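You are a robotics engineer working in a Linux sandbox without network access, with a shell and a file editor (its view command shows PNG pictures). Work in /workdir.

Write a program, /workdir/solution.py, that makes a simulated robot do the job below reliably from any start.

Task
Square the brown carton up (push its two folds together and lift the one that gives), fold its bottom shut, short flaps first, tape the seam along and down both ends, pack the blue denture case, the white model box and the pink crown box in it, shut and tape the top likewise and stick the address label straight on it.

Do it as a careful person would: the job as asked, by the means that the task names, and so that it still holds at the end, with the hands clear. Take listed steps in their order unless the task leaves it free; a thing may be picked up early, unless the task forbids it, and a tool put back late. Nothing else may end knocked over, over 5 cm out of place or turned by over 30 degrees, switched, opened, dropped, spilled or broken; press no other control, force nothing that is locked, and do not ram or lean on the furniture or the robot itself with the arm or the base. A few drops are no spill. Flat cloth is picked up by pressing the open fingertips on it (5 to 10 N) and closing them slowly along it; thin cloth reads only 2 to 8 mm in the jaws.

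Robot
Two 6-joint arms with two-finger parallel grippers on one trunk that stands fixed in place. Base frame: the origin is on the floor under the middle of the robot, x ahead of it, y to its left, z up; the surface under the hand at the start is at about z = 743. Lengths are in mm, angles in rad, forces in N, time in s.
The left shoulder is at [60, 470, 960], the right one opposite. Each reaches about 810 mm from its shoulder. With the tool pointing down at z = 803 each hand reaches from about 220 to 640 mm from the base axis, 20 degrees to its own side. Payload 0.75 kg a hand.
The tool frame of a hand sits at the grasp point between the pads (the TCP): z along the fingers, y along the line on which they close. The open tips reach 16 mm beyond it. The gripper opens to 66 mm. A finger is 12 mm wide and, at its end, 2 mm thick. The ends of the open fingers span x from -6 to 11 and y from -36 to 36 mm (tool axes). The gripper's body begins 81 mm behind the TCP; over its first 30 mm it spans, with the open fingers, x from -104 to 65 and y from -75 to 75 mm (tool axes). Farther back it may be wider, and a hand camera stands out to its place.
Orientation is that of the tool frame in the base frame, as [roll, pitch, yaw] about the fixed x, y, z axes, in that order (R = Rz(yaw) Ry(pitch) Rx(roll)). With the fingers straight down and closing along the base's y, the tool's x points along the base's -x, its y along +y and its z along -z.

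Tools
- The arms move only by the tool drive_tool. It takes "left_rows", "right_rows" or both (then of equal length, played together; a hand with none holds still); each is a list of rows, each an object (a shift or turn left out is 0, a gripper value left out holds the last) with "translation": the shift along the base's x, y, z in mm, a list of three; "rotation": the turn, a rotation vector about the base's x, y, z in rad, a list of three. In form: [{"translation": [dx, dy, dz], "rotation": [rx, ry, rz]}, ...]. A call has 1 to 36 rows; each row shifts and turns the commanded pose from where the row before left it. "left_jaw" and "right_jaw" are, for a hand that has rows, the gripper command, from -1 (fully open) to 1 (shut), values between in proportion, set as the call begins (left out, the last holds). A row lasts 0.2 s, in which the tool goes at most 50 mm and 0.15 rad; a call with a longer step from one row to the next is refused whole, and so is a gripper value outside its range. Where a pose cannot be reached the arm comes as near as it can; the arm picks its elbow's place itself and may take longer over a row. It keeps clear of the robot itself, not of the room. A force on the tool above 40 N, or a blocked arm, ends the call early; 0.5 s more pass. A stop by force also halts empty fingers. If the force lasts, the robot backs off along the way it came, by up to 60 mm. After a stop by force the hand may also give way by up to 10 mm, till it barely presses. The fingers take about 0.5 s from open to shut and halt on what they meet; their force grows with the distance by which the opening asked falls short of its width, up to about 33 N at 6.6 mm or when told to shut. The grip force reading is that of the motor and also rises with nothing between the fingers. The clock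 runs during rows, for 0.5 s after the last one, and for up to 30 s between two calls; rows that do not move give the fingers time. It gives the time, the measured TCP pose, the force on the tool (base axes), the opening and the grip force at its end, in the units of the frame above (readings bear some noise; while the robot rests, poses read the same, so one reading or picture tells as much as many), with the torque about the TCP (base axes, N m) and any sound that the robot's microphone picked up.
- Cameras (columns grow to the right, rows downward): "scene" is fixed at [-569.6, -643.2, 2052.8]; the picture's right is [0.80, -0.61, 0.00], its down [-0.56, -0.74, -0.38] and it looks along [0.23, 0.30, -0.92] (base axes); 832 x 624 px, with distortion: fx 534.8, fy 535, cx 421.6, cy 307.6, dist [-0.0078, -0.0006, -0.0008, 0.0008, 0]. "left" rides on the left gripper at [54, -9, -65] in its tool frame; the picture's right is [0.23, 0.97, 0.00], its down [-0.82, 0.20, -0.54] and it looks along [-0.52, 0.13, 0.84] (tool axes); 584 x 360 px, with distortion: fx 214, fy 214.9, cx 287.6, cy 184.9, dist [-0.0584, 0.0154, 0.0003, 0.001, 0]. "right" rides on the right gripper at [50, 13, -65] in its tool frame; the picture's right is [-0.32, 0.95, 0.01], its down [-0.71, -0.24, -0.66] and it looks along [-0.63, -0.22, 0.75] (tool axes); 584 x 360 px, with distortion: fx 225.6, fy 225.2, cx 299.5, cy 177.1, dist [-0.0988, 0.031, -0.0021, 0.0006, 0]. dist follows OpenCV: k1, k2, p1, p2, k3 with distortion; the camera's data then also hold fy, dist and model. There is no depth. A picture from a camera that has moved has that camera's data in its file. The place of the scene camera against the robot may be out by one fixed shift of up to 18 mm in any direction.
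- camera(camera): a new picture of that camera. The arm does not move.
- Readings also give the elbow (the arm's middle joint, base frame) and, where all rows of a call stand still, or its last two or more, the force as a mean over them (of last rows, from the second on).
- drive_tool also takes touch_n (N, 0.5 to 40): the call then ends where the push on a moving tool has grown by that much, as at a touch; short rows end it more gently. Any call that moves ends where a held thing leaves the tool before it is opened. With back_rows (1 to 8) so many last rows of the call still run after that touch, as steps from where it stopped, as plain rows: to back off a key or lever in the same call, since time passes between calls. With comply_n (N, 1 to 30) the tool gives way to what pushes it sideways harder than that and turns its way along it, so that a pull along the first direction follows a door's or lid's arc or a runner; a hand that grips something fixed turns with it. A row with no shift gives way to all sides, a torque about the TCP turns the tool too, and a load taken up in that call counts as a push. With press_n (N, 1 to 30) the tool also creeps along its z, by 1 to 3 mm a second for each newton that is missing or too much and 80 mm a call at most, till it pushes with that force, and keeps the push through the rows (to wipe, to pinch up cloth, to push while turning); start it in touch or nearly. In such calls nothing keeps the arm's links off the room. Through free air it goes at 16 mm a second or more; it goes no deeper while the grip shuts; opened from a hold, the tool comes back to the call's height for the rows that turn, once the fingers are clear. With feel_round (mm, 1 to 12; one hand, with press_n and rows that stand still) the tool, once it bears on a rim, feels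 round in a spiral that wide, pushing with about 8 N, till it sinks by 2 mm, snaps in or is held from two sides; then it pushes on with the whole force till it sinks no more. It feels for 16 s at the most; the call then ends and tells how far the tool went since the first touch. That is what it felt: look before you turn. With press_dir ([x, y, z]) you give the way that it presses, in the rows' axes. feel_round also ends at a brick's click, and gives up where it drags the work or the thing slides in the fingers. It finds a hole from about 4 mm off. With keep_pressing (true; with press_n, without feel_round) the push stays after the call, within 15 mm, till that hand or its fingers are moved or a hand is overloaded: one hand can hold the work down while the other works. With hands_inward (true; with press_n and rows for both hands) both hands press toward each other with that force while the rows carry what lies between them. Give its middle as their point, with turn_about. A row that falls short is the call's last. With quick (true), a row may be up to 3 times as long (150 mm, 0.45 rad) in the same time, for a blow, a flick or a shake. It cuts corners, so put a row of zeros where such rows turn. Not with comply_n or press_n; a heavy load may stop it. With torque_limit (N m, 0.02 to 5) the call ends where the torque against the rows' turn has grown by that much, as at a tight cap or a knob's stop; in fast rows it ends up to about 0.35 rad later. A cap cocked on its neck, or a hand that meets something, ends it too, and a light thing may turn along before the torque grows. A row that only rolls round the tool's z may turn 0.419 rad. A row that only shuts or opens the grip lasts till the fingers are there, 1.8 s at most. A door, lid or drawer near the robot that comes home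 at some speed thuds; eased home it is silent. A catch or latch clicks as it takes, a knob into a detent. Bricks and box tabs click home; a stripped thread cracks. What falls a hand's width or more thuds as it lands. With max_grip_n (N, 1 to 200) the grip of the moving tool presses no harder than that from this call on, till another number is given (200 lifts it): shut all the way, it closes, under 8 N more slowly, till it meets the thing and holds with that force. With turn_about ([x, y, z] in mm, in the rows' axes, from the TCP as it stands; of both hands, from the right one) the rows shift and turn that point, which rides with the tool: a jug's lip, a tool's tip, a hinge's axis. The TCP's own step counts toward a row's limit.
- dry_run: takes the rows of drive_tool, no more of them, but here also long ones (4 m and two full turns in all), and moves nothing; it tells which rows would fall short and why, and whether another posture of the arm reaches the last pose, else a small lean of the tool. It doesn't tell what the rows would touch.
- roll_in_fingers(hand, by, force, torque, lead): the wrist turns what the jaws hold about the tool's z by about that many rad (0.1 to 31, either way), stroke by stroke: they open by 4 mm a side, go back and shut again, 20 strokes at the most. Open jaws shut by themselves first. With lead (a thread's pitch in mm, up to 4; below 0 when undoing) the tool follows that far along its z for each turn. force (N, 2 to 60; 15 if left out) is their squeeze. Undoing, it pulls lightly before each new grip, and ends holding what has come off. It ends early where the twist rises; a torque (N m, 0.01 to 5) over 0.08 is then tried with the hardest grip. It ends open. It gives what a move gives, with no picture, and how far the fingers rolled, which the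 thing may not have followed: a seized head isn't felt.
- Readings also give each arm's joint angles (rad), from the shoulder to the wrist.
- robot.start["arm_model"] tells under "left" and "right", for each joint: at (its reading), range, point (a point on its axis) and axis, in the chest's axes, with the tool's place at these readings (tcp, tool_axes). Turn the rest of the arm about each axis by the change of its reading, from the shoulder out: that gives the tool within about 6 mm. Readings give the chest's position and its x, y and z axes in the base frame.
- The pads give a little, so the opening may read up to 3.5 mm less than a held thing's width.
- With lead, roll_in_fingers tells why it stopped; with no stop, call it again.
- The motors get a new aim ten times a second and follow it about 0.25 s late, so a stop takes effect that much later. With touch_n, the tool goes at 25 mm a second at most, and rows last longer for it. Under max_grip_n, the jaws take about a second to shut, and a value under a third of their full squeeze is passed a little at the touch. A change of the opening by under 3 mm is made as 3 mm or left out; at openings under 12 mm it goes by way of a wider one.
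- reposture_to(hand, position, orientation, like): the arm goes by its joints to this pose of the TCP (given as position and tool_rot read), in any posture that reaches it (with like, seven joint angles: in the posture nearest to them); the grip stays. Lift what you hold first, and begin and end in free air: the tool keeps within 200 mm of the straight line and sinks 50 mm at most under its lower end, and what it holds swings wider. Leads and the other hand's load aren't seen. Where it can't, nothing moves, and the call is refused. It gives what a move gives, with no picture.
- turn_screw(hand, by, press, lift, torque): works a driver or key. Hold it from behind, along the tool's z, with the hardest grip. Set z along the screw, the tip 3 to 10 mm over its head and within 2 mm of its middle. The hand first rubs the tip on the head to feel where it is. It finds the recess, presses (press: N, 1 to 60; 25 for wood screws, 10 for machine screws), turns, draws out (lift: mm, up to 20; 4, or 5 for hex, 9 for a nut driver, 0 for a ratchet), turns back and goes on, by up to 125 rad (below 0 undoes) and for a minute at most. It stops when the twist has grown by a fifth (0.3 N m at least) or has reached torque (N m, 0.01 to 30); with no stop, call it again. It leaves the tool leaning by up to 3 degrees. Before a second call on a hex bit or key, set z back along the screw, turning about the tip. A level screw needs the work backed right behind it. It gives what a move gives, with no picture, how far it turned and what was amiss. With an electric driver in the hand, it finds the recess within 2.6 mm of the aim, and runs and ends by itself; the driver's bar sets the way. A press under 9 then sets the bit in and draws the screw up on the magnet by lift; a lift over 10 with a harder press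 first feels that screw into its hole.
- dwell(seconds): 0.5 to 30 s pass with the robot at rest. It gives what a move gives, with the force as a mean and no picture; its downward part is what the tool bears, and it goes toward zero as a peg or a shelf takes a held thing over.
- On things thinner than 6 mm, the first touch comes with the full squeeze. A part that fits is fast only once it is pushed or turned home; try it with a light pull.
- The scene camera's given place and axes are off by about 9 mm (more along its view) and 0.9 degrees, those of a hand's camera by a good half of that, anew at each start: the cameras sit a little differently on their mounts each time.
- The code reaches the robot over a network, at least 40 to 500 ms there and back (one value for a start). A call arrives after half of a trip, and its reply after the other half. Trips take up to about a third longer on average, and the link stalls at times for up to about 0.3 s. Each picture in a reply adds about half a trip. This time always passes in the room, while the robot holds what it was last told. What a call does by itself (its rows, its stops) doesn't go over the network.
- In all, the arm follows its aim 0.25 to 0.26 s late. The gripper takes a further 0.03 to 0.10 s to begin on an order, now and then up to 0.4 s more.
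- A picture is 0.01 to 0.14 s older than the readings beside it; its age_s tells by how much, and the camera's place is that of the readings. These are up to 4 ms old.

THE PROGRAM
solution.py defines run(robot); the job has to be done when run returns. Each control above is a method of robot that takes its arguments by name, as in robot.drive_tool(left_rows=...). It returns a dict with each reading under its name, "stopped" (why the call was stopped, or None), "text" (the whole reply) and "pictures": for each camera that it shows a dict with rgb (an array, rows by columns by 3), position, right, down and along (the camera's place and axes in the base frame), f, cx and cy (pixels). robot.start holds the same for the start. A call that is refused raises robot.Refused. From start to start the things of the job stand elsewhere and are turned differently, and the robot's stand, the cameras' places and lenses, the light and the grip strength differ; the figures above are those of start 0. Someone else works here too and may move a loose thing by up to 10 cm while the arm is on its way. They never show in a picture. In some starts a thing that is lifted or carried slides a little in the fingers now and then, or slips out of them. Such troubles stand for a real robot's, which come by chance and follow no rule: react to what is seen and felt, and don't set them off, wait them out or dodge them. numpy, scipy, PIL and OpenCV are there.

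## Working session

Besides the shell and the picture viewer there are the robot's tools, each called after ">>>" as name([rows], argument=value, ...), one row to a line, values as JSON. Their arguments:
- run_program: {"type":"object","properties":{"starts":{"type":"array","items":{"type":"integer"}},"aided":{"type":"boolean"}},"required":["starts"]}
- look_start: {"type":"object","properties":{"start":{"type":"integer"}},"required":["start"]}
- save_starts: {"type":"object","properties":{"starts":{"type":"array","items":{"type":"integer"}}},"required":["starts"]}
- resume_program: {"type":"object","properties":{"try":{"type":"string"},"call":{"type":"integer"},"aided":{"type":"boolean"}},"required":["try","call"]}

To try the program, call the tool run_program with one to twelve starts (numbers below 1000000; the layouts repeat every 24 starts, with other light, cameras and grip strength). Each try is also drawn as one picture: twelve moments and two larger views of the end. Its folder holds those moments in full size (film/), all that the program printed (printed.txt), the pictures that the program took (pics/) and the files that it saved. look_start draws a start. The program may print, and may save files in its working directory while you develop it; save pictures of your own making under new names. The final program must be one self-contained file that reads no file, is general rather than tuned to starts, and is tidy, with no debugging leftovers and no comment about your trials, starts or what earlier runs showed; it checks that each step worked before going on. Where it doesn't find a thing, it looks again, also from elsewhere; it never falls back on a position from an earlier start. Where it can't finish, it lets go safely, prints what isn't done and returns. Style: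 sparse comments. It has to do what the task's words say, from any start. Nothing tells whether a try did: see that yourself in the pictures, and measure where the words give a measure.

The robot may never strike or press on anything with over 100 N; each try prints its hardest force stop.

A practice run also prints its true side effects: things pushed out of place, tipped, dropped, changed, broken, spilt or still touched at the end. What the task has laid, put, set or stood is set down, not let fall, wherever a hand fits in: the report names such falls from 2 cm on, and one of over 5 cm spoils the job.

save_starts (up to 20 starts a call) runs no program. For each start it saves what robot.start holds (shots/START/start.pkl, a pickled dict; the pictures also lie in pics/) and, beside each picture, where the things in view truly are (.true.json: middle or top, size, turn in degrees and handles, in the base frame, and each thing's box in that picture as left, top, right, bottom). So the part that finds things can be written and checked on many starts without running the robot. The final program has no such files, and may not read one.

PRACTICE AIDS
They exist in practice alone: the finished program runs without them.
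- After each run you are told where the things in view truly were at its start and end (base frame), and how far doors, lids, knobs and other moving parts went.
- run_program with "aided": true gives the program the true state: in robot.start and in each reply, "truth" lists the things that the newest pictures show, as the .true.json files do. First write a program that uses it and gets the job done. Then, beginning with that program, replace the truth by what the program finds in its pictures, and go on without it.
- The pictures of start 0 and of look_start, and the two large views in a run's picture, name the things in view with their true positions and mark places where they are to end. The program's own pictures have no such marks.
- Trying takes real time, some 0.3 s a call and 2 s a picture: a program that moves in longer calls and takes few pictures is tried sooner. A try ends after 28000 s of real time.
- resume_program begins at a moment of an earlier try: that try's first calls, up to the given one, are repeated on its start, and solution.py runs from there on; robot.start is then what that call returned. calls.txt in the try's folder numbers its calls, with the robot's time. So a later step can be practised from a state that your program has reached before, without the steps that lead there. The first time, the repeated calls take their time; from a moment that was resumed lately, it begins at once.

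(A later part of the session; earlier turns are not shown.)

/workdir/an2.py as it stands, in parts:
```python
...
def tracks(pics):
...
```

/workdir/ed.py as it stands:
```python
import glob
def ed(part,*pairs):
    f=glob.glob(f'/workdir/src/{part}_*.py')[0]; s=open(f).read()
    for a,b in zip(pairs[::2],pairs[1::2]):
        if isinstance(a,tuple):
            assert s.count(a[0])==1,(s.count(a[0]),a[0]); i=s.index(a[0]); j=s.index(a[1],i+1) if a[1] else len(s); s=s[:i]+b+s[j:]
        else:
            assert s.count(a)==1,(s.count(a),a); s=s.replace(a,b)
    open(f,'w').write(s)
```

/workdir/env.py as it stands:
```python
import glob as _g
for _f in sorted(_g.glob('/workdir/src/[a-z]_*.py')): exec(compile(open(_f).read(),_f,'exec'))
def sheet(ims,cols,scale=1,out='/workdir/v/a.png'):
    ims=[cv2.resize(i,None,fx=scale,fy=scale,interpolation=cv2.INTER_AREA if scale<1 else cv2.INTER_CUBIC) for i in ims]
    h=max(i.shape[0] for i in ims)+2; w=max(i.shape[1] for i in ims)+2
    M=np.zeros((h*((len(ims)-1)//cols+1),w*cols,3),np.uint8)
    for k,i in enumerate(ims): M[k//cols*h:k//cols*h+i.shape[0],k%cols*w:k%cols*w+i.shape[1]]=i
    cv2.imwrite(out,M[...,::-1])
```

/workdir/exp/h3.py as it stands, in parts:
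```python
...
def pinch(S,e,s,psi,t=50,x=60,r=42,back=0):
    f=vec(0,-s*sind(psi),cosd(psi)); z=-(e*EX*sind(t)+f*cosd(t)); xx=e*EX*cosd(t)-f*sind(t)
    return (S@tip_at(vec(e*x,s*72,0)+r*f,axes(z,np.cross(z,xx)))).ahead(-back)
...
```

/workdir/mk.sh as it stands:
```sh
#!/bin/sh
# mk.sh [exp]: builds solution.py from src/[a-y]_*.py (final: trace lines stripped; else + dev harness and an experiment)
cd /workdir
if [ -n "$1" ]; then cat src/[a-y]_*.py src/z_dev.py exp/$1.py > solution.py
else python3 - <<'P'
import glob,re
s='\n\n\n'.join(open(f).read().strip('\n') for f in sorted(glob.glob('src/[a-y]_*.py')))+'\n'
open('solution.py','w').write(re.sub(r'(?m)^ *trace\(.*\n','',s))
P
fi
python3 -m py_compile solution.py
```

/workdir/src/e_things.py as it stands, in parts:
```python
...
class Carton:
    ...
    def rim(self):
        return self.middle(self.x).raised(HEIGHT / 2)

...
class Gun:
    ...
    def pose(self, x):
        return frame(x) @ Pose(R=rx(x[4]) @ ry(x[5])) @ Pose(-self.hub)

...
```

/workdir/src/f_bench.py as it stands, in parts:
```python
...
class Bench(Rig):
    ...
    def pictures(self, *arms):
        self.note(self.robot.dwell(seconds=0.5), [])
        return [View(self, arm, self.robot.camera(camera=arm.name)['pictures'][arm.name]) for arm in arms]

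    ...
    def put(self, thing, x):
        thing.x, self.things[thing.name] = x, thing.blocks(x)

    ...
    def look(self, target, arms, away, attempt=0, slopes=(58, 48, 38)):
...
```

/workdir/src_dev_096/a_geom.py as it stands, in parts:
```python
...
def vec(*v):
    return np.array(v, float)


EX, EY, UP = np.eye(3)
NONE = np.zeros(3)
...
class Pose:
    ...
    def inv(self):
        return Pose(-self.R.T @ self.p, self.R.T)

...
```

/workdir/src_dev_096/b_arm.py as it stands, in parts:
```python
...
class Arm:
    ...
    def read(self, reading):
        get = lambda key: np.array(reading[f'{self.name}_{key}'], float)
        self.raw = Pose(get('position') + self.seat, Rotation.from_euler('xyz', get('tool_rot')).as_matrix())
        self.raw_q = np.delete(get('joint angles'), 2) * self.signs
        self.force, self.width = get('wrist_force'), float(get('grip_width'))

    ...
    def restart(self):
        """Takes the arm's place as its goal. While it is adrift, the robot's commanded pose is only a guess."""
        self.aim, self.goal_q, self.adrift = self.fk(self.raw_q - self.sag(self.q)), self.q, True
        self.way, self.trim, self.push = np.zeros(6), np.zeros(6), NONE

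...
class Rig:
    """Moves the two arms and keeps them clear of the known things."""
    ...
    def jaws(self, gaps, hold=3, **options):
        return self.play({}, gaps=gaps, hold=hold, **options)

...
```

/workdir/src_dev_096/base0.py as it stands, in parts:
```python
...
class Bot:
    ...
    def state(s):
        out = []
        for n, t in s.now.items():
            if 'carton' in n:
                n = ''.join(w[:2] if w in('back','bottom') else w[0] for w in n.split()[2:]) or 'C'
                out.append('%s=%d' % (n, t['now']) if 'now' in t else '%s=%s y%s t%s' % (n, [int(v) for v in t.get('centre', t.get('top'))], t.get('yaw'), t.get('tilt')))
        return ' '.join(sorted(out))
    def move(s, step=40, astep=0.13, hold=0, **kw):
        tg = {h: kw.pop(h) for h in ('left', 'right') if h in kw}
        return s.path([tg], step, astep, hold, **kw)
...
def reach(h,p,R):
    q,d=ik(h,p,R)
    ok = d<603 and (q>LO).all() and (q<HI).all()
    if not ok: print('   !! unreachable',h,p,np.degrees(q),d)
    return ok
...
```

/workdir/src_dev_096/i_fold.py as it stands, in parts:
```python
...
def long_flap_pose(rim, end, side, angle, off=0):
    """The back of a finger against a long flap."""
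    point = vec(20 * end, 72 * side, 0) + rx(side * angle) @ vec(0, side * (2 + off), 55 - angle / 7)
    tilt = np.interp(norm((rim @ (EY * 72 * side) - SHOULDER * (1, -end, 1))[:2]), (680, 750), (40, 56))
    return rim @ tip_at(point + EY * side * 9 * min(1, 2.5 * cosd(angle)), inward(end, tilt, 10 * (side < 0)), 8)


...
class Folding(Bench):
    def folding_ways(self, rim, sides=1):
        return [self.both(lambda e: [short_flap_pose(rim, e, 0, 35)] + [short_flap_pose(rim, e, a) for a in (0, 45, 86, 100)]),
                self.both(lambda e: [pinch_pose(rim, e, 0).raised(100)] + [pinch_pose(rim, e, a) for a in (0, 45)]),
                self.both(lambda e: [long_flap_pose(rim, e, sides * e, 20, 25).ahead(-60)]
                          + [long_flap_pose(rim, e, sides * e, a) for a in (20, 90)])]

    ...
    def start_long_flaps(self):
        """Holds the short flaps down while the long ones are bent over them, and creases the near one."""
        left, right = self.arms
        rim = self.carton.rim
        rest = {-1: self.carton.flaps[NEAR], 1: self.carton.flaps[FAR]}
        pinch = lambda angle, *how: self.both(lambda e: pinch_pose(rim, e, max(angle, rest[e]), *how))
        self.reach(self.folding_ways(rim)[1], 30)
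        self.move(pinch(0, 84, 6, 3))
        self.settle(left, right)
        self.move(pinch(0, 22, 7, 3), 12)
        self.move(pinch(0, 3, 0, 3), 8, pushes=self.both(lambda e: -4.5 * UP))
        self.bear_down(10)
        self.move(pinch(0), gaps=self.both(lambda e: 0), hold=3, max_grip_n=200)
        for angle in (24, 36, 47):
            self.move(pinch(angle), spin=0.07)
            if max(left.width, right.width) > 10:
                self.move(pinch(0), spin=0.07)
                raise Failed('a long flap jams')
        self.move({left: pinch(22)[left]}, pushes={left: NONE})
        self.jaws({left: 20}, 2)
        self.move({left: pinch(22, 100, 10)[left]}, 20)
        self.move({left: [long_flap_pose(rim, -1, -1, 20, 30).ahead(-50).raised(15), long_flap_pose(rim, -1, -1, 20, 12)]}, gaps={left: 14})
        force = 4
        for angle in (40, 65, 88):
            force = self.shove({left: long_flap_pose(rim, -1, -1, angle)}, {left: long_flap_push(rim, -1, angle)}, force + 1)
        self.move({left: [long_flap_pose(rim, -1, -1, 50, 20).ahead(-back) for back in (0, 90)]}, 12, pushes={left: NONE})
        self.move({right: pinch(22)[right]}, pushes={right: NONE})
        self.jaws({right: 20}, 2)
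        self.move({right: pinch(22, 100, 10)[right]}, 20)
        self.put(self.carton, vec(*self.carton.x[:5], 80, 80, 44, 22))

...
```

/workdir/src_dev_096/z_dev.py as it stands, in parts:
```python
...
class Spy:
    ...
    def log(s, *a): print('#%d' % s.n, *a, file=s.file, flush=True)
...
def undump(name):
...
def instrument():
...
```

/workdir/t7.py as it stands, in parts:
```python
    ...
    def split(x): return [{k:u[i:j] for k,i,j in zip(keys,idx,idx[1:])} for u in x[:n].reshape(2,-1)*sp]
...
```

```bash
cd /workdir; cat /tmp/mc34; cat lg.sh; ./lg.sh 097 224 678 736 | cut -c1-175; grep -h "trouble\|inside\|> pack\|picked\|see white\|see pink" runs/097_start245/log.txt | cut -c1-150; grep -h "trouble" runs/097_start{229,244}/log.txt | cut -c1-200
```

```text
3 0 1207s cpu 26 sl 3 | stand_on_top:CL right room 1 at 5 []
3 234 0s cpu 4 sl 0 | square:NOWAY right [([33, 3, 97, 159, -66, 214], float64(-0.66), []), ([51, - | square:FAILED no free way for the right arm
4 216 1217s cpu 21 sl 3 | stand_on_top:CL left room 2 at 0 []
4 234 0s cpu 4 sl 0 | square:NOWAY right [([33, 3, 97, 159, -66, 214], float64(-0.7), []), ([51, -2 | square:FAILED no free way for the right arm
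120
#!/bin/bash
# lg.sh run start from to : log lines of these calls
awk -v a=$3 -v b=$4 '{n=substr($1,2)+0; if(n>=a&&n<=b) print substr($0,2,170)}' /workdir/runs/$1_start$2/log.txt
678 fold_short_flaps:1631 L tip -114,-0,32 lag -1,0,0 push 0,0,0 F -6,-3,3 w62 R tip 115,1,31 lag -0,-1,1 push 0,0,0 F 1,5,-6 w62
679 fold_short_flaps:1632 L tip -105,2,32 lag 0,-2,-0 push 0,0,0 F -7,-3,3 w62 R tip 105,1,32 lag -1,-0,1 push 0,0,0 F 1,6,-5 w62
680 fold_short_flaps:1634 L tip -93,5,33 lag 6,-5,6 push 3,-0,-1 F -15,-4,3 w62 R tip 97,2,35 lag -10,-2,4 push -3,0,-1 F 9,2,-1 w62
681 fold_short_flaps:1634 L tip -76,6,24 lag 5,-6,5 push 3,0,-3 F -9,-1,-2 w62 R tip 82,3,26 lag -11,-3,3 push -3,-0,-3 F 8,3,-4 w62
682 fold_short_flaps:1634 L tip -67,6,16 lag 6,-6,1 push 2,0,-4 F -14,-2,5 w62 R tip 71,4,15 lag -10,-3,2 push -2,-0,-4 F 7,-3,-0 w62
683 fold_short_flaps:1634 L tip -63,7,6 lag 6,-7,-2 push 0,-0,-5 F -13,-5,6 w62 R tip 67,4,2 lag -9,-4,2 push -0,0,-5 F 6,-7,5 w62
684 fold_short_flaps:1634 L tip -60,1,-1 lag 1,-1,-4 push -1,-0,-5 F 9,4,2 w62 R tip 60,-0,-7 lag -2,0,3 push 1,0,-5 F -2,1,7 w62
685 fold_short_flaps:1636 L tip -60,-0,-2 lag 1,0,-3 push -1,-0,-7 F 2,1,8 w62
686 fold_short_flaps:1636 L tip -60,-0,-2 lag 1,0,-2 push -1,-0,-8 F 2,0,10 w62
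687 fold_short_flaps:1636 L tip -60,-0,-2 lag 1,0,-2 push -1,-0,-9 F -1,-1,10 w62
688 fold_short_flaps:1637 L tip -65,-0,22 lag 1,0,-1 push 0,0,0 F 11,5,-4 w62 R tip 65,1,20 lag -1,-1,2 push 0,0,0 F -1,1,3 w62
689 fold_short_flaps:1639 L tip -66,-1,112 lag 2,1,-0 push 0,0,0 F -0,0,-5 w62 R tip 65,-0,110 lag -1,0,2 push 0,0,0 F 0,-2,-4 w62
690 look:1280 L tip -162,-52,177 lag 0,-1,-2 push 0,0,0 F 10,4,1 w66
691 look:1280 R tip 73,-106,201 lag -2,-1,1 push 0,0,0 F -3,7,2 w66
694 > see carton 403 -144 735 -80 0 58 62 -1 1 0.69 
695 start_long_flaps:1661 L tip -69,-73,109 lag 3,1,-5 push 0,0,0 F 2,0,3 w30
696 start_long_flaps:1661 R tip 83,152,288 lag -1,-0,1 push 0,0,0 F 3,-7,-1 w30
697 start_long_flaps:1661 R tip 42,179,288 lag -2,-0,-1 push 0,0,0 F 2,-8,-0 w30
698 start_long_flaps:1661 R tip 67,73,102 lag -1,-1,2 push 0,0,0 F 0,-9,-0 w30
699 start_long_flaps:1662 L tip -72,-69,93 lag 2,0,-5 push 0,0,0 F 1,-0,3 w30 R tip 73,69,86 lag -2,-2,2 push 0,0,0 F -0,1,4 w30
700 start_long_flaps:1663 L tip -71,-70,87 lag 1,1,1 push 0,0,0 F -7,-4,0 w30 R tip 71,67,85 lag -1,0,3 push 0,0,0 F -1,10,-2 w30
701 start_long_flaps:1663 R tip 70,66,87 lag 1,1,1 push 0,0,0 F -0,2,-4 w30
702 start_long_flaps:1663 L tip -70,-69,87 lag -0,-0,1 push 0,0,0 F -5,-4,1 w30 R tip 70,68,89 lag 0,-1,-1 push 0,0,0 F -0,4,-3 w30
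703 start_long_flaps:1664 L tip -70,-68,28 lag -1,-1,-1 push 0,0,0 F 2,-0,3 w30 R tip 71,68,29 lag 1,1,-2 push 0,0,0 F -0,1,3 w30
704 start_long_flaps:1665 L tip -67,-67,3 lag 1,-2,-0 push 0,0,-4 F -5,-2,7 w30 R tip 66,67,3 lag 0,2,-0 push 0,0,-4 F 1,1,6 w30
705 start_long_flaps:1667 L tip -66,-72,3 lag -0,0,1 push 0,0,-4 F 7,2,0 w2 R tip 68,69,2 lag -2,3,2 push 0,0,-4 F 2,-10,5 w2
706 start_long_flaps:1669 L tip -67,-71,4 lag 1,1,-0 push 0,0,-4 F -4,-4,4 w4 R tip 65,68,3 lag 1,2,1 push 0,0,-4 F -1,8,-0 w3
707 start_long_flaps:1669 L tip -67,-70,4 lag 1,0,-1 push 0,0,-4 F -5,-3,4 w4 R tip 65,67,3 lag 0,3,1 push 0,0,-4 F 0,5,0 w4
708 start_long_flaps:1669 L tip -67,-69,4 lag 1,-0,-1 push 0,0,-4 F -5,-5,5 w4 R tip 65,67,2 lag 1,2,1 push 0,0,-4 F 0,-1,9 w4
709 start_long_flaps:1673 L tip -67,-70,5 lag 1,-1,-1 push 0,0,0 F 9,5,-4 w3
710 start_long_flaps:1674 L tip -66,-75,8 lag -0,4,-4 push 0,0,0 F 5,2,-4 w20
711 start_long_flaps:1675 L tip -74,-32,100 lag 1,0,-1 push 0,0,0 F -0,-0,-5 w20
712 start_long_flaps:1676 L tip -18,-75,63 lag 2,-0,-6 push 0,0,0 F -11,-4,1 w14
713 shove:1644 L tip -19,-41,49 lag 4,-9,-6 push -0,4,-3 F -11,-8,3 w13
714 shove:1644 L tip -19,-28,32 lag 3,-11,-7 push -0,3,-5 F -7,-6,6 w14
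715 shove:1644 L tip -19,-22,10 lag 3,-7,-3 push 0,0,-7 F -7,-1,6 w14
716 start_long_flaps:1680 L tip -75,-68,121 lag 2,-1,-2 push 0,0,0 F 10,3,-1 w14
717 start_long_flaps:1681 R tip 66,71,4 lag -0,-0,0 push 0,0,0 F -0,-7,2 w2
718 start_long_flaps:1682 R tip 66,74,6 lag -0,-3,-2 push 0,0,0 F -1,-5,3 w19
719 start_long_flaps:1683 R tip 74,32,98 lag -0,0,1 push 0,0,0 F -2,6,-2 w20
720 look:1280 L tip -163,-56,176 lag 2,1,-1 push 0,0,0 F 0,0,-4 w65
721 look:1280 R tip 84,127,210 lag -2,1,-2 push 0,0,0 F 0,2,-2 w66
722 look:1280 R tip 122,118,237 lag -2,-0,-0 push 0,0,0 F 1,1,-3 w66
723 look:1280 R tip 74,-106,201 lag -3,-1,2 push 0,0,0 F 0,0,-4 w66
726 > see carton 416 -183 736 -75 1 81 72 43 13 0.39 
727 look:1280 L tip -115,-154,200 lag 2,-0,-3 push 0,0,0 F -13,0,-4 w65
728 look:1280 R tip -3,-228,160 lag -3,-1,2 push 0,0,0 F -1,1,3 w66
731 > see carton 411 -169 736 -77 2 78 88 47 16 0.36 
732 look:1280 L tip -208,42,219 lag 1,-1,0 push 0,0,0 F 11,8,3 w65
733 look:1280 R tip 145,-72,249 lag -2,1,5 push 0,0,0 F 1,-6,-4 w66
736 > see carton 408 -170 736 -79 1 73 67 48 24 0.39 
736 > FAILED fold_flaps the carton is not to be seen ['fold_flaps:1710', 'locate_carton:1325', 'locate:1291']
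#506 > pack white right 34 -1 1 -129
#506 > pack relay blue  left 0 [390.   5.] 12
#525 > picked blue denture case left [81. 56. 40.] 57.2 5
#543 > pack blue  right 22 -1 1 34
#563 > picked blue denture case right [82. 56. 39.] 57.6 5
#565 > trouble a thing has slipped out of the right hand ['<lambda>', 'pack_box', 'pick_up', 'move', 'move', 'play', 'note', 'note']
#576 look_inside:2220 R tip -20,6,57 lag 0,2,0 push 0,0,0 F 2,-8,0 w66
#579 look_inside:2220 R tip 20,10,56 lag 0,-2,1 push 0,0,0 F -2,7,-1 w66
#581 > inside blue denture case [  97. -129.    8.] 0.0
#582 look_inside:2229 R tip 21,8,124 lag -1,-0,3 push 0,0,0 F -0,-0,-4 w66
#588 > pack blue  right 22 -1 1 33
#608 > picked blue denture case right [81. 55. 41.] 57.4 5
#621 look_inside:2220 R tip -19,8,55 lag -1,0,2 push 0,0,0 F 3,-8,-0 w66
#624 look_inside:2220 R tip 19,9,55 lag 1,-1,2 push 0,0,0 F -2,8,-2 w66
#626 > inside blue denture case [-42.  22.   9.] 0.73
#627 look_inside:2229 R tip 22,7,123 lag -2,1,3 push 0,0,0 F 0,-1,-4 w66
#627 > pack white right 34 1 1 -129
#627 > pack relay white left 10 [390.   5.] 34
#633 > see white 396 171 750 -88 83 57 48 0.84 []
#639 > see white 396 171 749 -89 83 57 48 0.84 []
#646 > picked white model box left [83. 57. 48.] 56.3 5
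#660 > see white 391 6 749 -80 83 57 48 0.85 []
#660 > pack white right 22 1 1 40
#670 > see white 390 6 750 -80 83 57 48 0.85 []
#676 > see white 390 7 750 -80 83 57 48 0.85 []
#683 > picked white model box right [83. 57. 48.] 56.8 5
#695 look_inside:2220 R tip -18,9,56 lag -2,-1,1 push 0,0,0 F 3,-8,-1 w66
#698 look_inside:2220 R tip 21,8,56 lag -1,0,1 push 0,0,0 F -2,8,-1 w66
#700 > inside white model box [51. 21.  9.] 0.36
#701 look_inside:2229 R tip 21,8,124 lag -1,0,3 push 0,0,0 F 0,-1,-4 w66
#701 > trouble the white model box is not to be seen in the carton ['<lambda>', 'pack_box']
#710 look_inside:2220 R tip -15,6,55 lag -5,2,2 push 0,0,0 F 3,-9,1 w66
#713 look_inside:2220 R tip 21,7,54 lag -1,1,3 push 0,0,0 F -3,8,-1 w66
#715 > inside white model box [59. 18.  9.] 0.77
#716 look_inside:2229 R tip 22,7,124 lag -2,0,3 push 0,0,0 F -0,-1,-4 w66
#716 > pack pink  right 34 -1.0 1 -146
#716 > pack relay pink  left 45 [390.   5.] 15
#724 > see pink 594 102 751 24 49 39 27 0.82 []
#730 > see pink 594 102 751 23 49 39 27 0.76 []
#734 > picked pink crown box left [49. 39. 27.] 38.5 1
#749 > see pink 391 6 749 142 48 39 27 0.95 []
#749 > pack pink  right 22 -1.0 1 14
#759 > see pink 390 6 749 141 48 39 27 0.86 []
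#764 > see pink 390 6 749 141 48 39 27 0.86 []
#768 > picked pink crown box right [48. 39. 27.] 38.7 1
#779 look_inside:2220 R tip -17,8,54 lag -3,-0,3 push 0,0,0 F 2,-8,0 w66
#782 look_inside:2220 R tip 23,9,55 lag -3,-1,2 push 0,0,0 F -2,7,-2 w66
#784 > inside pink crown box [49. 19.  8.] 0.0
#784 > inside pink crown box [41.  3. 49.] 0.0
#784 > inside pink crown box [-35.  26.  56.] 0.0
#785 look_inside:2229 R tip 24,7,126 lag -4,1,1 push 0,0,0 F 0,-0,-4 w66
#785 > trouble the pink crown box is not to be seen in the carton ['<lambda>', 'pack_box']
#794 look_inside:2220 R tip -19,7,56 lag -1,1,1 push 0,0,0 F 2,-8,-1 w66
#797 look_inside:2220 R tip 21,9,56 lag -1,-1,1 push 0,0,0 F -2,8,-1 w66
#799 > inside pink crown box [-55.  44.   8.] 0.63
#800 look_inside:2229 R tip 23,10,125 lag -3,-2,2 push 0,0,0 F -0,-1,-4 w66
#529 > trouble a thing has slipped out of the right hand ['<lambda>', 'pack_box', 'pick_up', 'move', 'move', 'play', 'note', 'note']
#528 > trouble a thing has slipped out of the right hand ['<lambda>', 'pack_box', 'set_down', 'reach', 'go', 'play', 'note', 'note']
```

View /workdir/runs/097_start224/film.png

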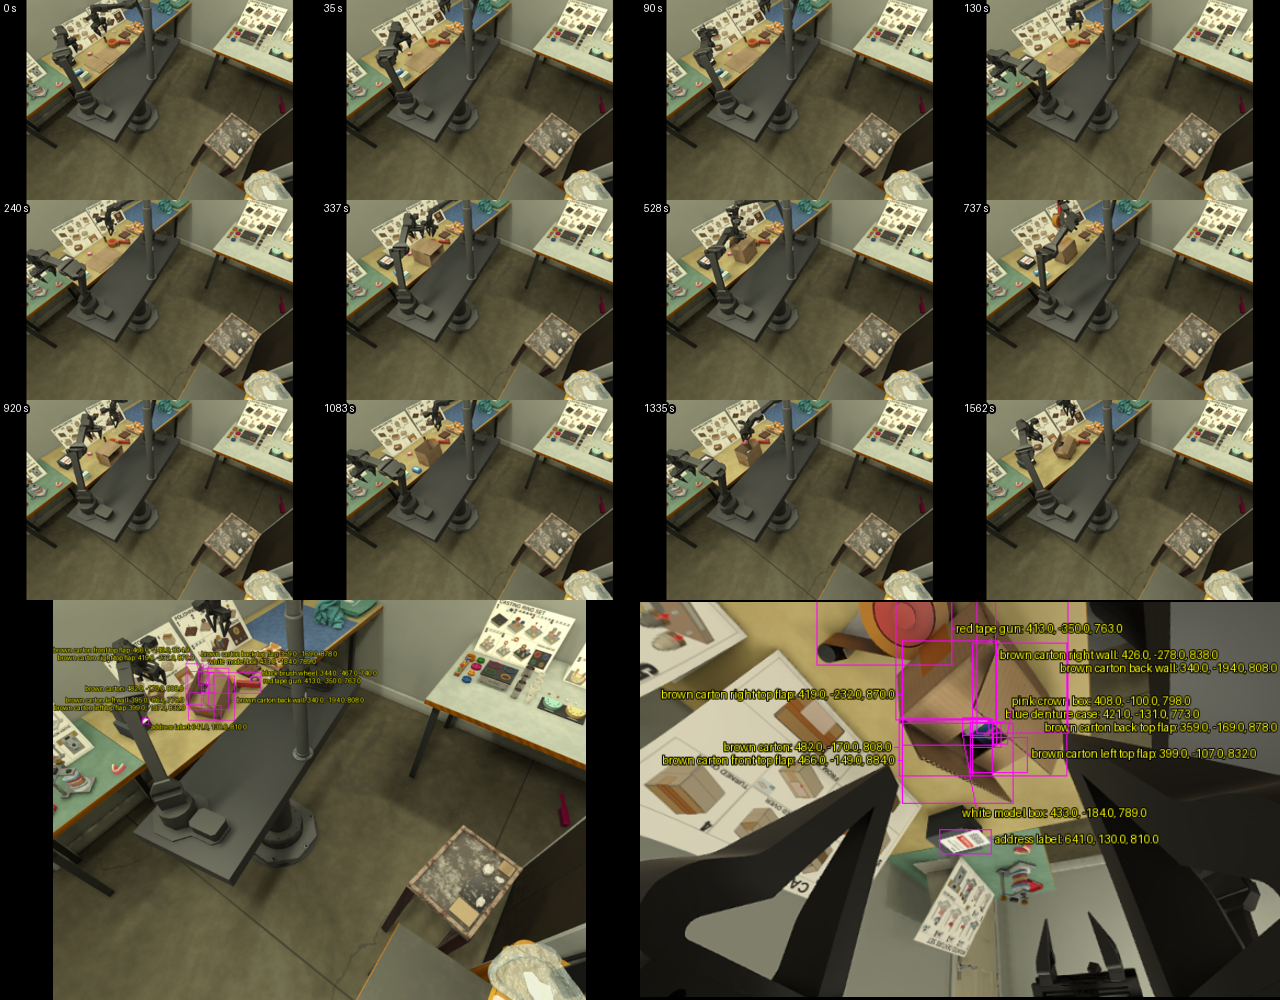

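```bash
cd /workdir; cat > t25.py <<'E'
import glob,re,numpy as np,sys
E={}
for f in sorted(sum((glob.glob(f'runs/{r}_start*/log.txt') for r in sys.argv[1:]),[])):
    last=None; step=None; top=0
    for l in open(f):
        if '== pack' in l: top=1
        for s in('fold_short_flaps','start_long_flaps','crease_long_flaps'):
            if ' '+s+':' in l: step=s
        if '> see carton' in l:
            n=[float(v) for v in re.findall(r'-?\d+\.?\d*',l.split('>')[-1])]
            now=np.array([n[0],n[1],n[3]])
            if step: E.setdefault((step,top),[]).append((*(now-last),f[5:8],f.split('start')[1][:-8],l.split()[0]))
            step=None; last=now
for k,v in E.items():
    a=np.array([x[:3] for x in v]); print(k,len(a),a.mean(0).round(),a.std(0).round(),[' '.join(map(str,x)).replace('.0','') for x in v if np.hypot(*x[:2])>17])
E
python3 t25.py 082 083 089 092 093 097; sed -n 1,24p src/i_fold.py; sed -n 26,58p src/i_fold.py
```

```text
('fold_short_flaps', 0) 55 [ 2. -5.  1.] [2. 5. 1.] []
('start_long_flaps', 0) 55 [ 0. -2. -4.] [2. 7. 1.] ['-1 -41 -2 082 25 #267', '8 -18 -5 083 50 #284']
('crease_long_flaps', 0) 55 [-4.  0. -3.] [2. 1. 1.] []
('fold_short_flaps', 1) 51 [ 3. -4. -1.] [1. 3. 1.] []
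('start_long_flaps', 1) 51 [-2. -7. -4.] [ 3. 10.  2.] ['-3 -24 -11 082 29 #813', '-1 -18 -6 083 69 #720', '-5 -31 -7 089 80 #721', '-2 -17 -7 092 103 #698', '13 -39 5 097 224 #726', '-8 -49 -9 097 245 #879']
('crease_long_flaps', 1) 50 [-2.  0. -1.] [1. 1. 1.] []
# ---------------------------------------------------------------- folding

def short_flap_pose(rim, end, angle, off=0):
    tilt = np.interp(angle, (26, 78, 86, 100), (82, 30, 30, 46))
    point = vec(102 * end, 0, -3.5) + ry(-end * angle) @ vec(end * (2 + off), 0, 40)
    return rim @ tip_at(point, inward(end, tilt), 3 + 5 * np.clip((tilt + angle - 90) / 4, -1, 1))


def pinch_pose(rim, end, angle, up=4, back=0, inset=0):
    """Fingers astride the foot of a long flap, the inner one on the short flap."""
    return (rim @ Pose((66 * end, (72 - inset) * end, 0), rx(end * angle)) @ tip_at(up * UP, inward(end, 47))).ahead(-back)


def long_flap_pose(rim, end, side, angle, off=0):
    """The back of a finger against a long flap."""
    point = vec(20 * end, 72 * side, 0) + rx(side * angle) @ vec(0, side * (2 + off), 55 - angle / 7)
    tilt = np.interp(norm((rim @ (EY * 72 * side) - SHOULDER * (1, -end, 1))[:2]), (680, 750), (40, 56))
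    return rim @ tip_at(point + EY * side * 9 * min(1, 2.5 * cosd(angle)), inward(end, tilt, 10 * (side < 0)), 8)


def long_flap_push(rim, side, angle):
    return rim.R @ rx(side * angle) @ EY * -side


    def folding_ways(self, rim, sides=1):
        return [self.both(lambda e: [short_flap_pose(rim, e, 0, 35)] + [short_flap_pose(rim, e, a) for a in (0, 45, 86, 100)]),
                self.both(lambda e: [pinch_pose(rim, e, 0).raised(100)] + [pinch_pose(rim, e, a) for a in (0, 45)]),
                self.both(lambda e: [long_flap_pose(rim, e, sides * e, 20, 25).ahead(-60)]
                          + [long_flap_pose(rim, e, sides * e, a) for a in (20, 90)])]

    def fold_short_flaps(self):
        rim = self.carton.rim
        self.reach(self.folding_ways(rim)[0], 62)
        self.move(self.both(lambda e: short_flap_pose(rim, e, 0, 10)))
        self.settle(*self.arms, within=2)
        self.move(self.both(lambda e: short_flap_pose(rim, e, 0)), 5)
        for angles, force in (((12, 24), 3), ((36, 48), 4), ((58, 68), 4.5), ((77, 86), 5), ((93, 100), 5.5)):
            self.move(self.both(lambda e: [short_flap_pose(rim, e, a) for a in angles]), 7,
                      pushes=self.both(lambda e: rim.R @ ry(-e * angles[1]) @ EX * -force * e))
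        self.bear_down(9)
        self.move(self.both(lambda e: [short_flap_pose(rim, e, a, 3) for a in (80, 65)]), 10,
                  pushes=self.both(lambda e: NONE))
        self.lift(90)
        self.put(self.carton, changed(self.carton.x, [5 + LEFT, 5 + RIGHT], 48))

    def shove(self, poses, ways, force):
        """Moves soft arms against a springy flap, adding force until they arrive. Returns that force."""
        self.move(poses, 7, pushes={arm: way * force for arm, way in ways.items()})
        for _ in range(3):
            lag = np.mean([arm.lag @ way for arm, way in ways.items()])
            if abs(lag) < 3 or self.stopped:
                break
            force = np.clip(force + 0.8 * lag / np.mean([arm.spring(arm.goal_q, way) @ way for arm, way in ways.items()]), 0, 10)
            self.press({arm: way * force for arm, way in ways.items()}, 1)
        if lag > 20 and force == 10:
            raise Failed('a long flap jams')
        return force
```

```bash
cd /workdir; cat > exp/q1.py <<'E'
def run(robot):
    global spy
    spy=Spy(robot,719); instrument()
    job,views,_=undump('/workdir/runs/097_start224/v694.pkl')
    job.put(job.carton,vec(403,-144,735.5,-80,0,80,80,44,22))
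    for a in job.arms: a.read(robot.start); a.restart(); a.gap=a.width; a.adrift=False
    def st(*a): print(*a,spy.state())
    job.pictures(*job.arms); st('719')
    p0=Rig.play
    def play(s,tracks,pushes=None,gaps=None,hold=0,**o):
        for a,t in tracks.items():
            for i in range(0,len(t),2): p0(s,{a:t[i:i+2]},pushes,gaps,0,**o); st(a.name,(s.carton.rim.inv()@(a.pose@(2.5,0,16))).round())
        return True
    Rig.play=play
    job.look(job.carton.x[:3]+UP*48,job.arms,370)
E
./mk.sh q1
```

```text
(no output)
```

>>> resume_program(try="097_start224", call=719, aided=true)

```text
start 224: the program ran to its end; ended at 1532 s after 22 calls; force stops 0; side effects: none; picture: runs/098_start224/film.png
truly, at the start (base frame, mm): brown carton middle [405.0, -24.0, 736.0], turned -99.0 degrees; blue denture case middle [485.0, 178.0, 755.0], turned 63.0 degrees; brown carton inside top [366.0, -18.0, 808.0], turned -99.0 degrees; white model box middle [387.0, 190.0, 758.0], turned 83.0 degrees; pink crown box middle [571.0, -89.0, 747.0], turned -140.0 degrees; address label middle [641.0, 130.0, 810.0], turned -93.0 degrees; brown carton back bottom flap middle [303.0, -149.0, 745.0], turned to 0.0 degrees (shut 90.0, open 0.0); brown carton front bottom flap middle [324.0, -11.0, 736.0], turned to 0.0 degrees (shut 90.0, open 0.0); brown carton left bottom flap middle [333.0, 18.0, 743.0], turned to 0.0 degrees (shut 90.0, open 0.0); brown carton back wall middle [383.0, -162.0, 745.0], turned to 178.0 degrees (shut 90.0, open 0.0); brown carton left wall middle [409.0, 6.0, 743.0], turned to 2.0 degrees (shut 90.0, open 0.0); brown carton back top flap middle [464.0, -174.0, 745.0], turned to 0.0 degrees (shut 90.0, open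 0.0); brown carton left top flap middle [486.0, -6.0, 743.0], turned to 0.0 degrees (shut 90.0, open 0.0); new pink lower denture middle [558.0, 366.0, 744.0], turned -153.0 degrees; brown carton front top flap middle [485.0, -36.0, 736.0], turned to 0.0 degrees (shut 90.0, open 0.0); label feeder middle [667.0, 128.0, 772.0], turned -93.0 degrees
truly, at the end (base frame, mm): brown carton middle [477.0, -175.0, 808.0], turned -83.0 degrees; white model box middle [428.0, -202.0, 796.0], turned -173.0 degrees; address label middle [641.0, 130.0, 810.0], turned -93.0 degrees; brown carton back top flap middle [355.0, -168.0, 879.0], turned to 39.5 degrees (shut 90.0, open 0.0); brown carton right top flap middle [412.0, -233.0, 870.0], turned to 85.9 degrees (shut 90.0, open 0.0); brown carton front top flap middle [463.0, -153.0, 884.0], turned to 19.0 degrees (shut 90.0, open 0.0); brown carton right wall middle [417.0, -280.0, 839.0], turned to 89.7 degrees (shut 90.0, open 0.0); brown carton left top flap middle [397.0, -107.0, 832.0], turned to 85.3 degrees (shut 90.0, open 0.0); brown carton back wall middle [335.0, -192.0, 809.0], turned to 90.3 degrees (shut 90.0, open 0.0); brown carton left wall middle [395.0, -87.0, 778.0], turned to 89.7 degrees (shut 90.0, open 0.0); brown carton right bottom flap middle [415.0, -258.0, 788.0], turned to 89.7 degrees (shut 90.0, open 0.0); red tape gun middle [413.0, -350.0, 763.0], turned 19.0 degrees; blue felt cone middle [230.0, -425.0, 751.0], turned 40.0 degrees; black brush wheel middle [344.0, -467.0, 740.0], turned 117.0 degrees; white felt cone middle [254.0, -483.0, 759.0], turned 63.0 degrees; yellow mop wheel middle [323.0, -553.0, 740.0], turned 64.0 degrees
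truly, parts that move: brown carton back bottom flap turns from 90 (shut) to 0 (open) degrees: 0 at the start, -0.7 to 90.3 on the way, 90 at the end; brown carton front bottom flap turns from 90 (shut) to 0 (open) degrees: 0 at the start, 0 to 90.3 on the way, 90 at the end; brown carton left bottom flap turns from 90 (shut) to 0 (open) degrees: 0 at the start, 0 to 111.2 on the way, 89.7 at the end; brown carton back wall turns from 90 (shut) to 0 (open) degrees: 178 at the start, 45 to 178 on the way, 90.3 at the end; brown carton left wall turns from 90 (shut) to 0 (open) degrees: 2 at the start, 2 to 135 on the way, 89.7 at the end; brown carton back top flap turns from 90 (shut) to 0 (open) degrees: 0 at the start, -1.3 to 87.2 on the way, 39.5 at the end; brown carton left top flap turns from 90 (shut) to 0 (open) degrees: 0 at the start, 0 to 101.2 on the way, 85.3 at the end; brown carton front top flap turns from 90 (shut) to 0 (open) degrees: 0 at the start, -0.9 to 45.6 on the way, 19 at the end
719 C=[468, -182, 809] y-90 t90 fb=90 ft=19 kb=90 kt=39 lb=89 lt=85 lw=89 rt=85
left [-104.  -63.  141.] C=[468, -182, 809] y-90 t90 fb=90 ft=19 kb=90 kt=39 lb=89 lt=85 lw=89 rt=85
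left [-132.  -61.  158.] C=[468, -182, 809] y-90 t90 fb=90 ft=19 kb=90 kt=39 lb=89 lt=85 lw=89 rt=85
left [-164.  -56.  179.] C=[468, -182, 809] y-90 t90 fb=90 ft=19 kb=90 kt=39 lb=89 lt=85 lw=89 rt=85
right [ 69.  61. 126.] C=[475, -176, 808] y-85 t90 fb=90 ft=18 kb=90 kt=39 lb=89 lt=85 lw=89 rt=85
right [ 68.  87. 155.] C=[477, -175, 808] y-83 t90 fb=90 ft=19 kb=90 kt=39 lb=89 lt=85 lw=89 rt=85
right [ 73. 108. 178.] C=[477, -175, 808] y-83 t90 fb=90 ft=19 kb=90 kt=39 lb=89 lt=85 lw=89 rt=85
right [ 81. 122. 202.] C=[477, -175, 808] y-83 t90 fb=90 ft=19 kb=90 kt=39 lb=89 lt=85 lw=89 rt=85
right [ 84. 126. 211.] C=[477, -175, 808] y-83 t90 fb=90 ft=19 kt=39 lb=89 lt=85 lw=89 rt=85
right [126. 102. 232.] C=[477, -175, 808] y-83 t90 fb=90 ft=19 kb=90 kt=39 lb=89 lt=85 lw=89 rt=85
right [128.  80. 225.] C=[477, -175, 808] y-83 t90 fb=90 ft=19 kb=90 kt=39 lb=89 lt=85 lw=89 rt=85
right [122.  52. 216.] C=[477, -175, 808] y-83 t90 fb=90 ft=19 kb=90 kt=39 lb=89 lt=85 lw=89 rt=85
right [116.  20. 209.] C=[477, -175, 808] y-83 t90 fb=90 ft=19 kb=90 kt=39 lb=89 lt=85 lw=89 rt=85
right [103. -17. 202.] C=[477, -175, 808] y-83 t90 fb=90 ft=19 kb=90 kt=39 lb=89 lt=85 lw=89 rt=85
right [ 88. -60. 197.] C=[477, -175, 808] y-83 t90 fb=90 ft=19 kb=90 kt=39 lb=89 lt=85 lw=89 rt=85
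right [  73. -106.  200.] C=[477, -175, 808] y-83 t90 fb=90 ft=19 kb=90 kt=39 lb=89 lt=85 lw=89 rt=85
```

```bash
cd /workdir; export OMP_NUM_THREADS=1; python3 - <<'E'
from ed import ed
ed('i',"""        self.reach(self.folding_ways(rim)[1], 30)
""","""
        def leave(arm):
            self.move({arm: pinch(22)[arm]}, pushes={arm: NONE})
            self.jaws({arm: 20}, 2)
            self.move({arm: pinch(22, 12, 0, 5)[arm]}, gaps={arm: 42}, hold=2)  # a finger that rubs the flap lifts the carton
            self.move({arm: pinch(22, 62, 55, 5)[arm]}, 20)

        self.reach(self.folding_ways(rim)[1], 30)
""",("        self.move({left: pinch(22)[left]}","        self.move({left: [long_flap_pose(rim, -1, -1, 20, 30)"),"        leave(left)\n",
("        self.move({right: pinch(22)[right]}","        self.put(self.carton, vec(*self.carton.x[:5], 80"),"        leave(right)\n")
exec(open('t1.py').read())
ims=[]
for n in (697,700,781,784,796,799):
    j,v,_=undump(f'runs/097_start245/v{n}.pkl'); ims.append(v[0].rgb)
sheet(ims,3,.8)
E
grep -h "> inside" runs/097*/log.txt | awk '{print $4, $NF}' | sort | awk '{a[$1]=a[$1]" "$2} END{for(k in a) print k,a[k]}'; grep -h "> see carton" runs/097*/log.txt | awk '{print $14}' | sort -n | awk '{a[NR]=$1} END{for(i=1;i<=25;i++) printf "%s ",a[i]; print "... median",a[int(NR/2)],NR}'
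```

```text
white  0.36 0.45 0.64 0.76 0.77 0.78 0.81 0.89 0.92 0.92 0.93 0.94 0.95
pink  0.0 0.0 0.0 0.33 0.37 0.39 0.43 0.43 0.45 0.45 0.57 0.58 0.63 0.66 0.77 0.83 0.88 0.92 0.96
blue  0.0 0.0 0.0 0.63 0.63 0.66 0.66 0.69 0.72 0.73 0.75 0.77 0.77 0.77 0.78
0.36 0.39 0.39 0.50 0.50 0.51 0.51 0.52 0.52 0.53 0.53 0.53 0.53 0.53 0.54 0.54 0.55 0.55 0.56 0.56 0.56 0.56 0.56 0.56 0.56 ... median 0.69 334
```

View /workdir/v/a.png

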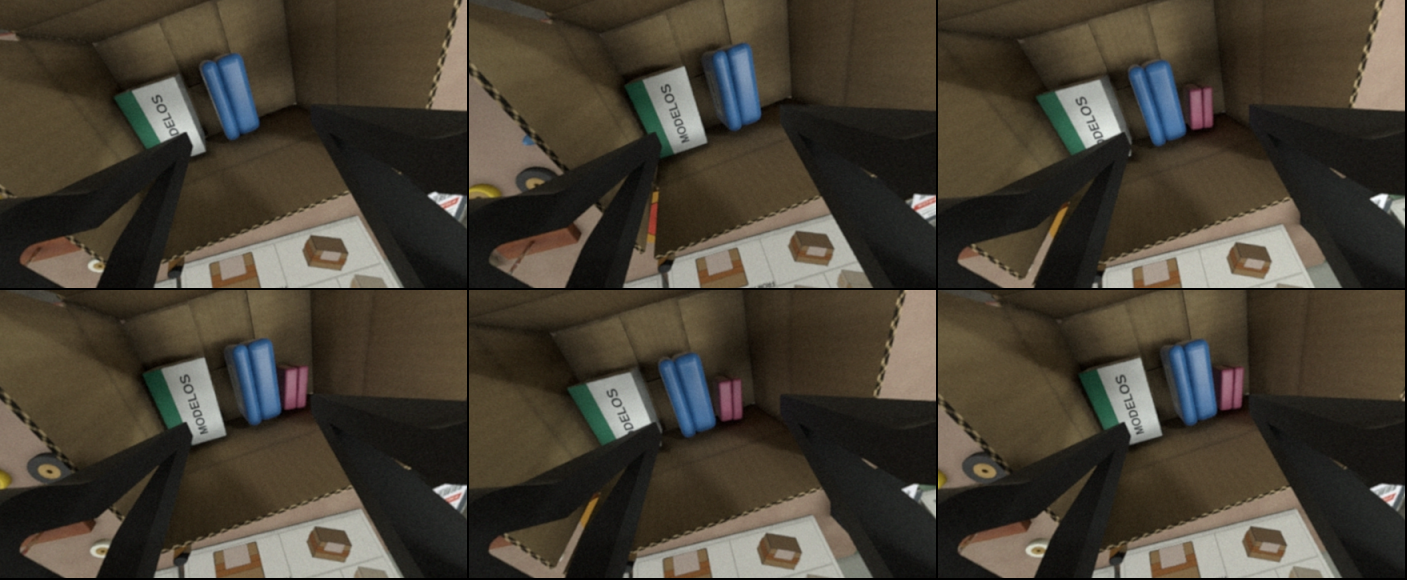

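```bash
cd /workdir && ls && cat mk.sh go.sh && cat ALL && wc -l src/*.py
```

```text
ALL
__pycache__
an1.py
an2.py
an3.py
data
dry.py
dry2.sh
dry_more.py
e1.py
ed.py
env.py
exp
final_090.py
final_094.py
final_095.py
final_096.py
fixj.py
go.sh
join.py
last.sh
lay.py
lg.sh
map1.py
mc.py
mc2.sh
mk.sh
mont.py
old
ortho.py
osv.py
pics
plot.py
prep.py
prep2.py
rb.py
reach1.py
reg.py
runs
sat.py
sh.py
shots
solution.py
src
src_dev_089
src_dev_094
src_dev_096
start0
sv.py
t1.py
t10.py
t11.py
t12.py
t13.py
t14.py
t15.py
t16.py
t17.py
t18.py
t19.py
t2.py
t20.py
t21.py
t22.py
t23.py
t24.py
t25.py
t5.py
t6.py
t7.py
t8.py
t9.py
tr.sh
upg.py
v
walls.py
wm.py
#!/bin/sh
# mk.sh [exp]: builds solution.py from src/[a-y]_*.py (final: trace lines stripped; else + dev harness and an experiment)
cd /workdir
if [ -n "$1" ]; then cat src/[a-y]_*.py src/z_dev.py exp/$1.py > solution.py
else python3 - <<'P'
import glob,re
s='\n\n\n'.join(open(f).read().strip('\n') for f in sorted(glob.glob('src/[a-y]_*.py')))+'\n'
open('solution.py','w').write(re.sub(r'(?m)^ *trace\(.*\n','',s))
P
fi
python3 -m py_compile solution.py
#!/bin/sh
# go.sh 'steps' [state] : builds a dev solution
cd /workdir; ( [ -f exp/more.py ] && cat exp/more.py; echo "def run(robot): dev(robot,'''$1''','$2')" ) > exp/r.py; ./mk.sh r
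survey clear_space square stand_on_top keep_in_reach fold_flaps keep_in_reach tape lay_on_side stand_upright pack keep_in_reach fold_flaps keep_in_reach tape stick_label
   218 src/a_geom.py
   379 src/b_arm.py
    99 src/base0.py
   178 src/c_view.py
   130 src/d_fit.py
   215 src/e_things.py
   207 src/f_bench.py
   122 src/g_turn.py
   146 src/h_square.py
   120 src/i_fold.py
   309 src/j_tape.py
   251 src/k_pack.py
   103 src/l_label.py
    80 src/y_job.py
   107 src/z_dev.py
  2664 total
```

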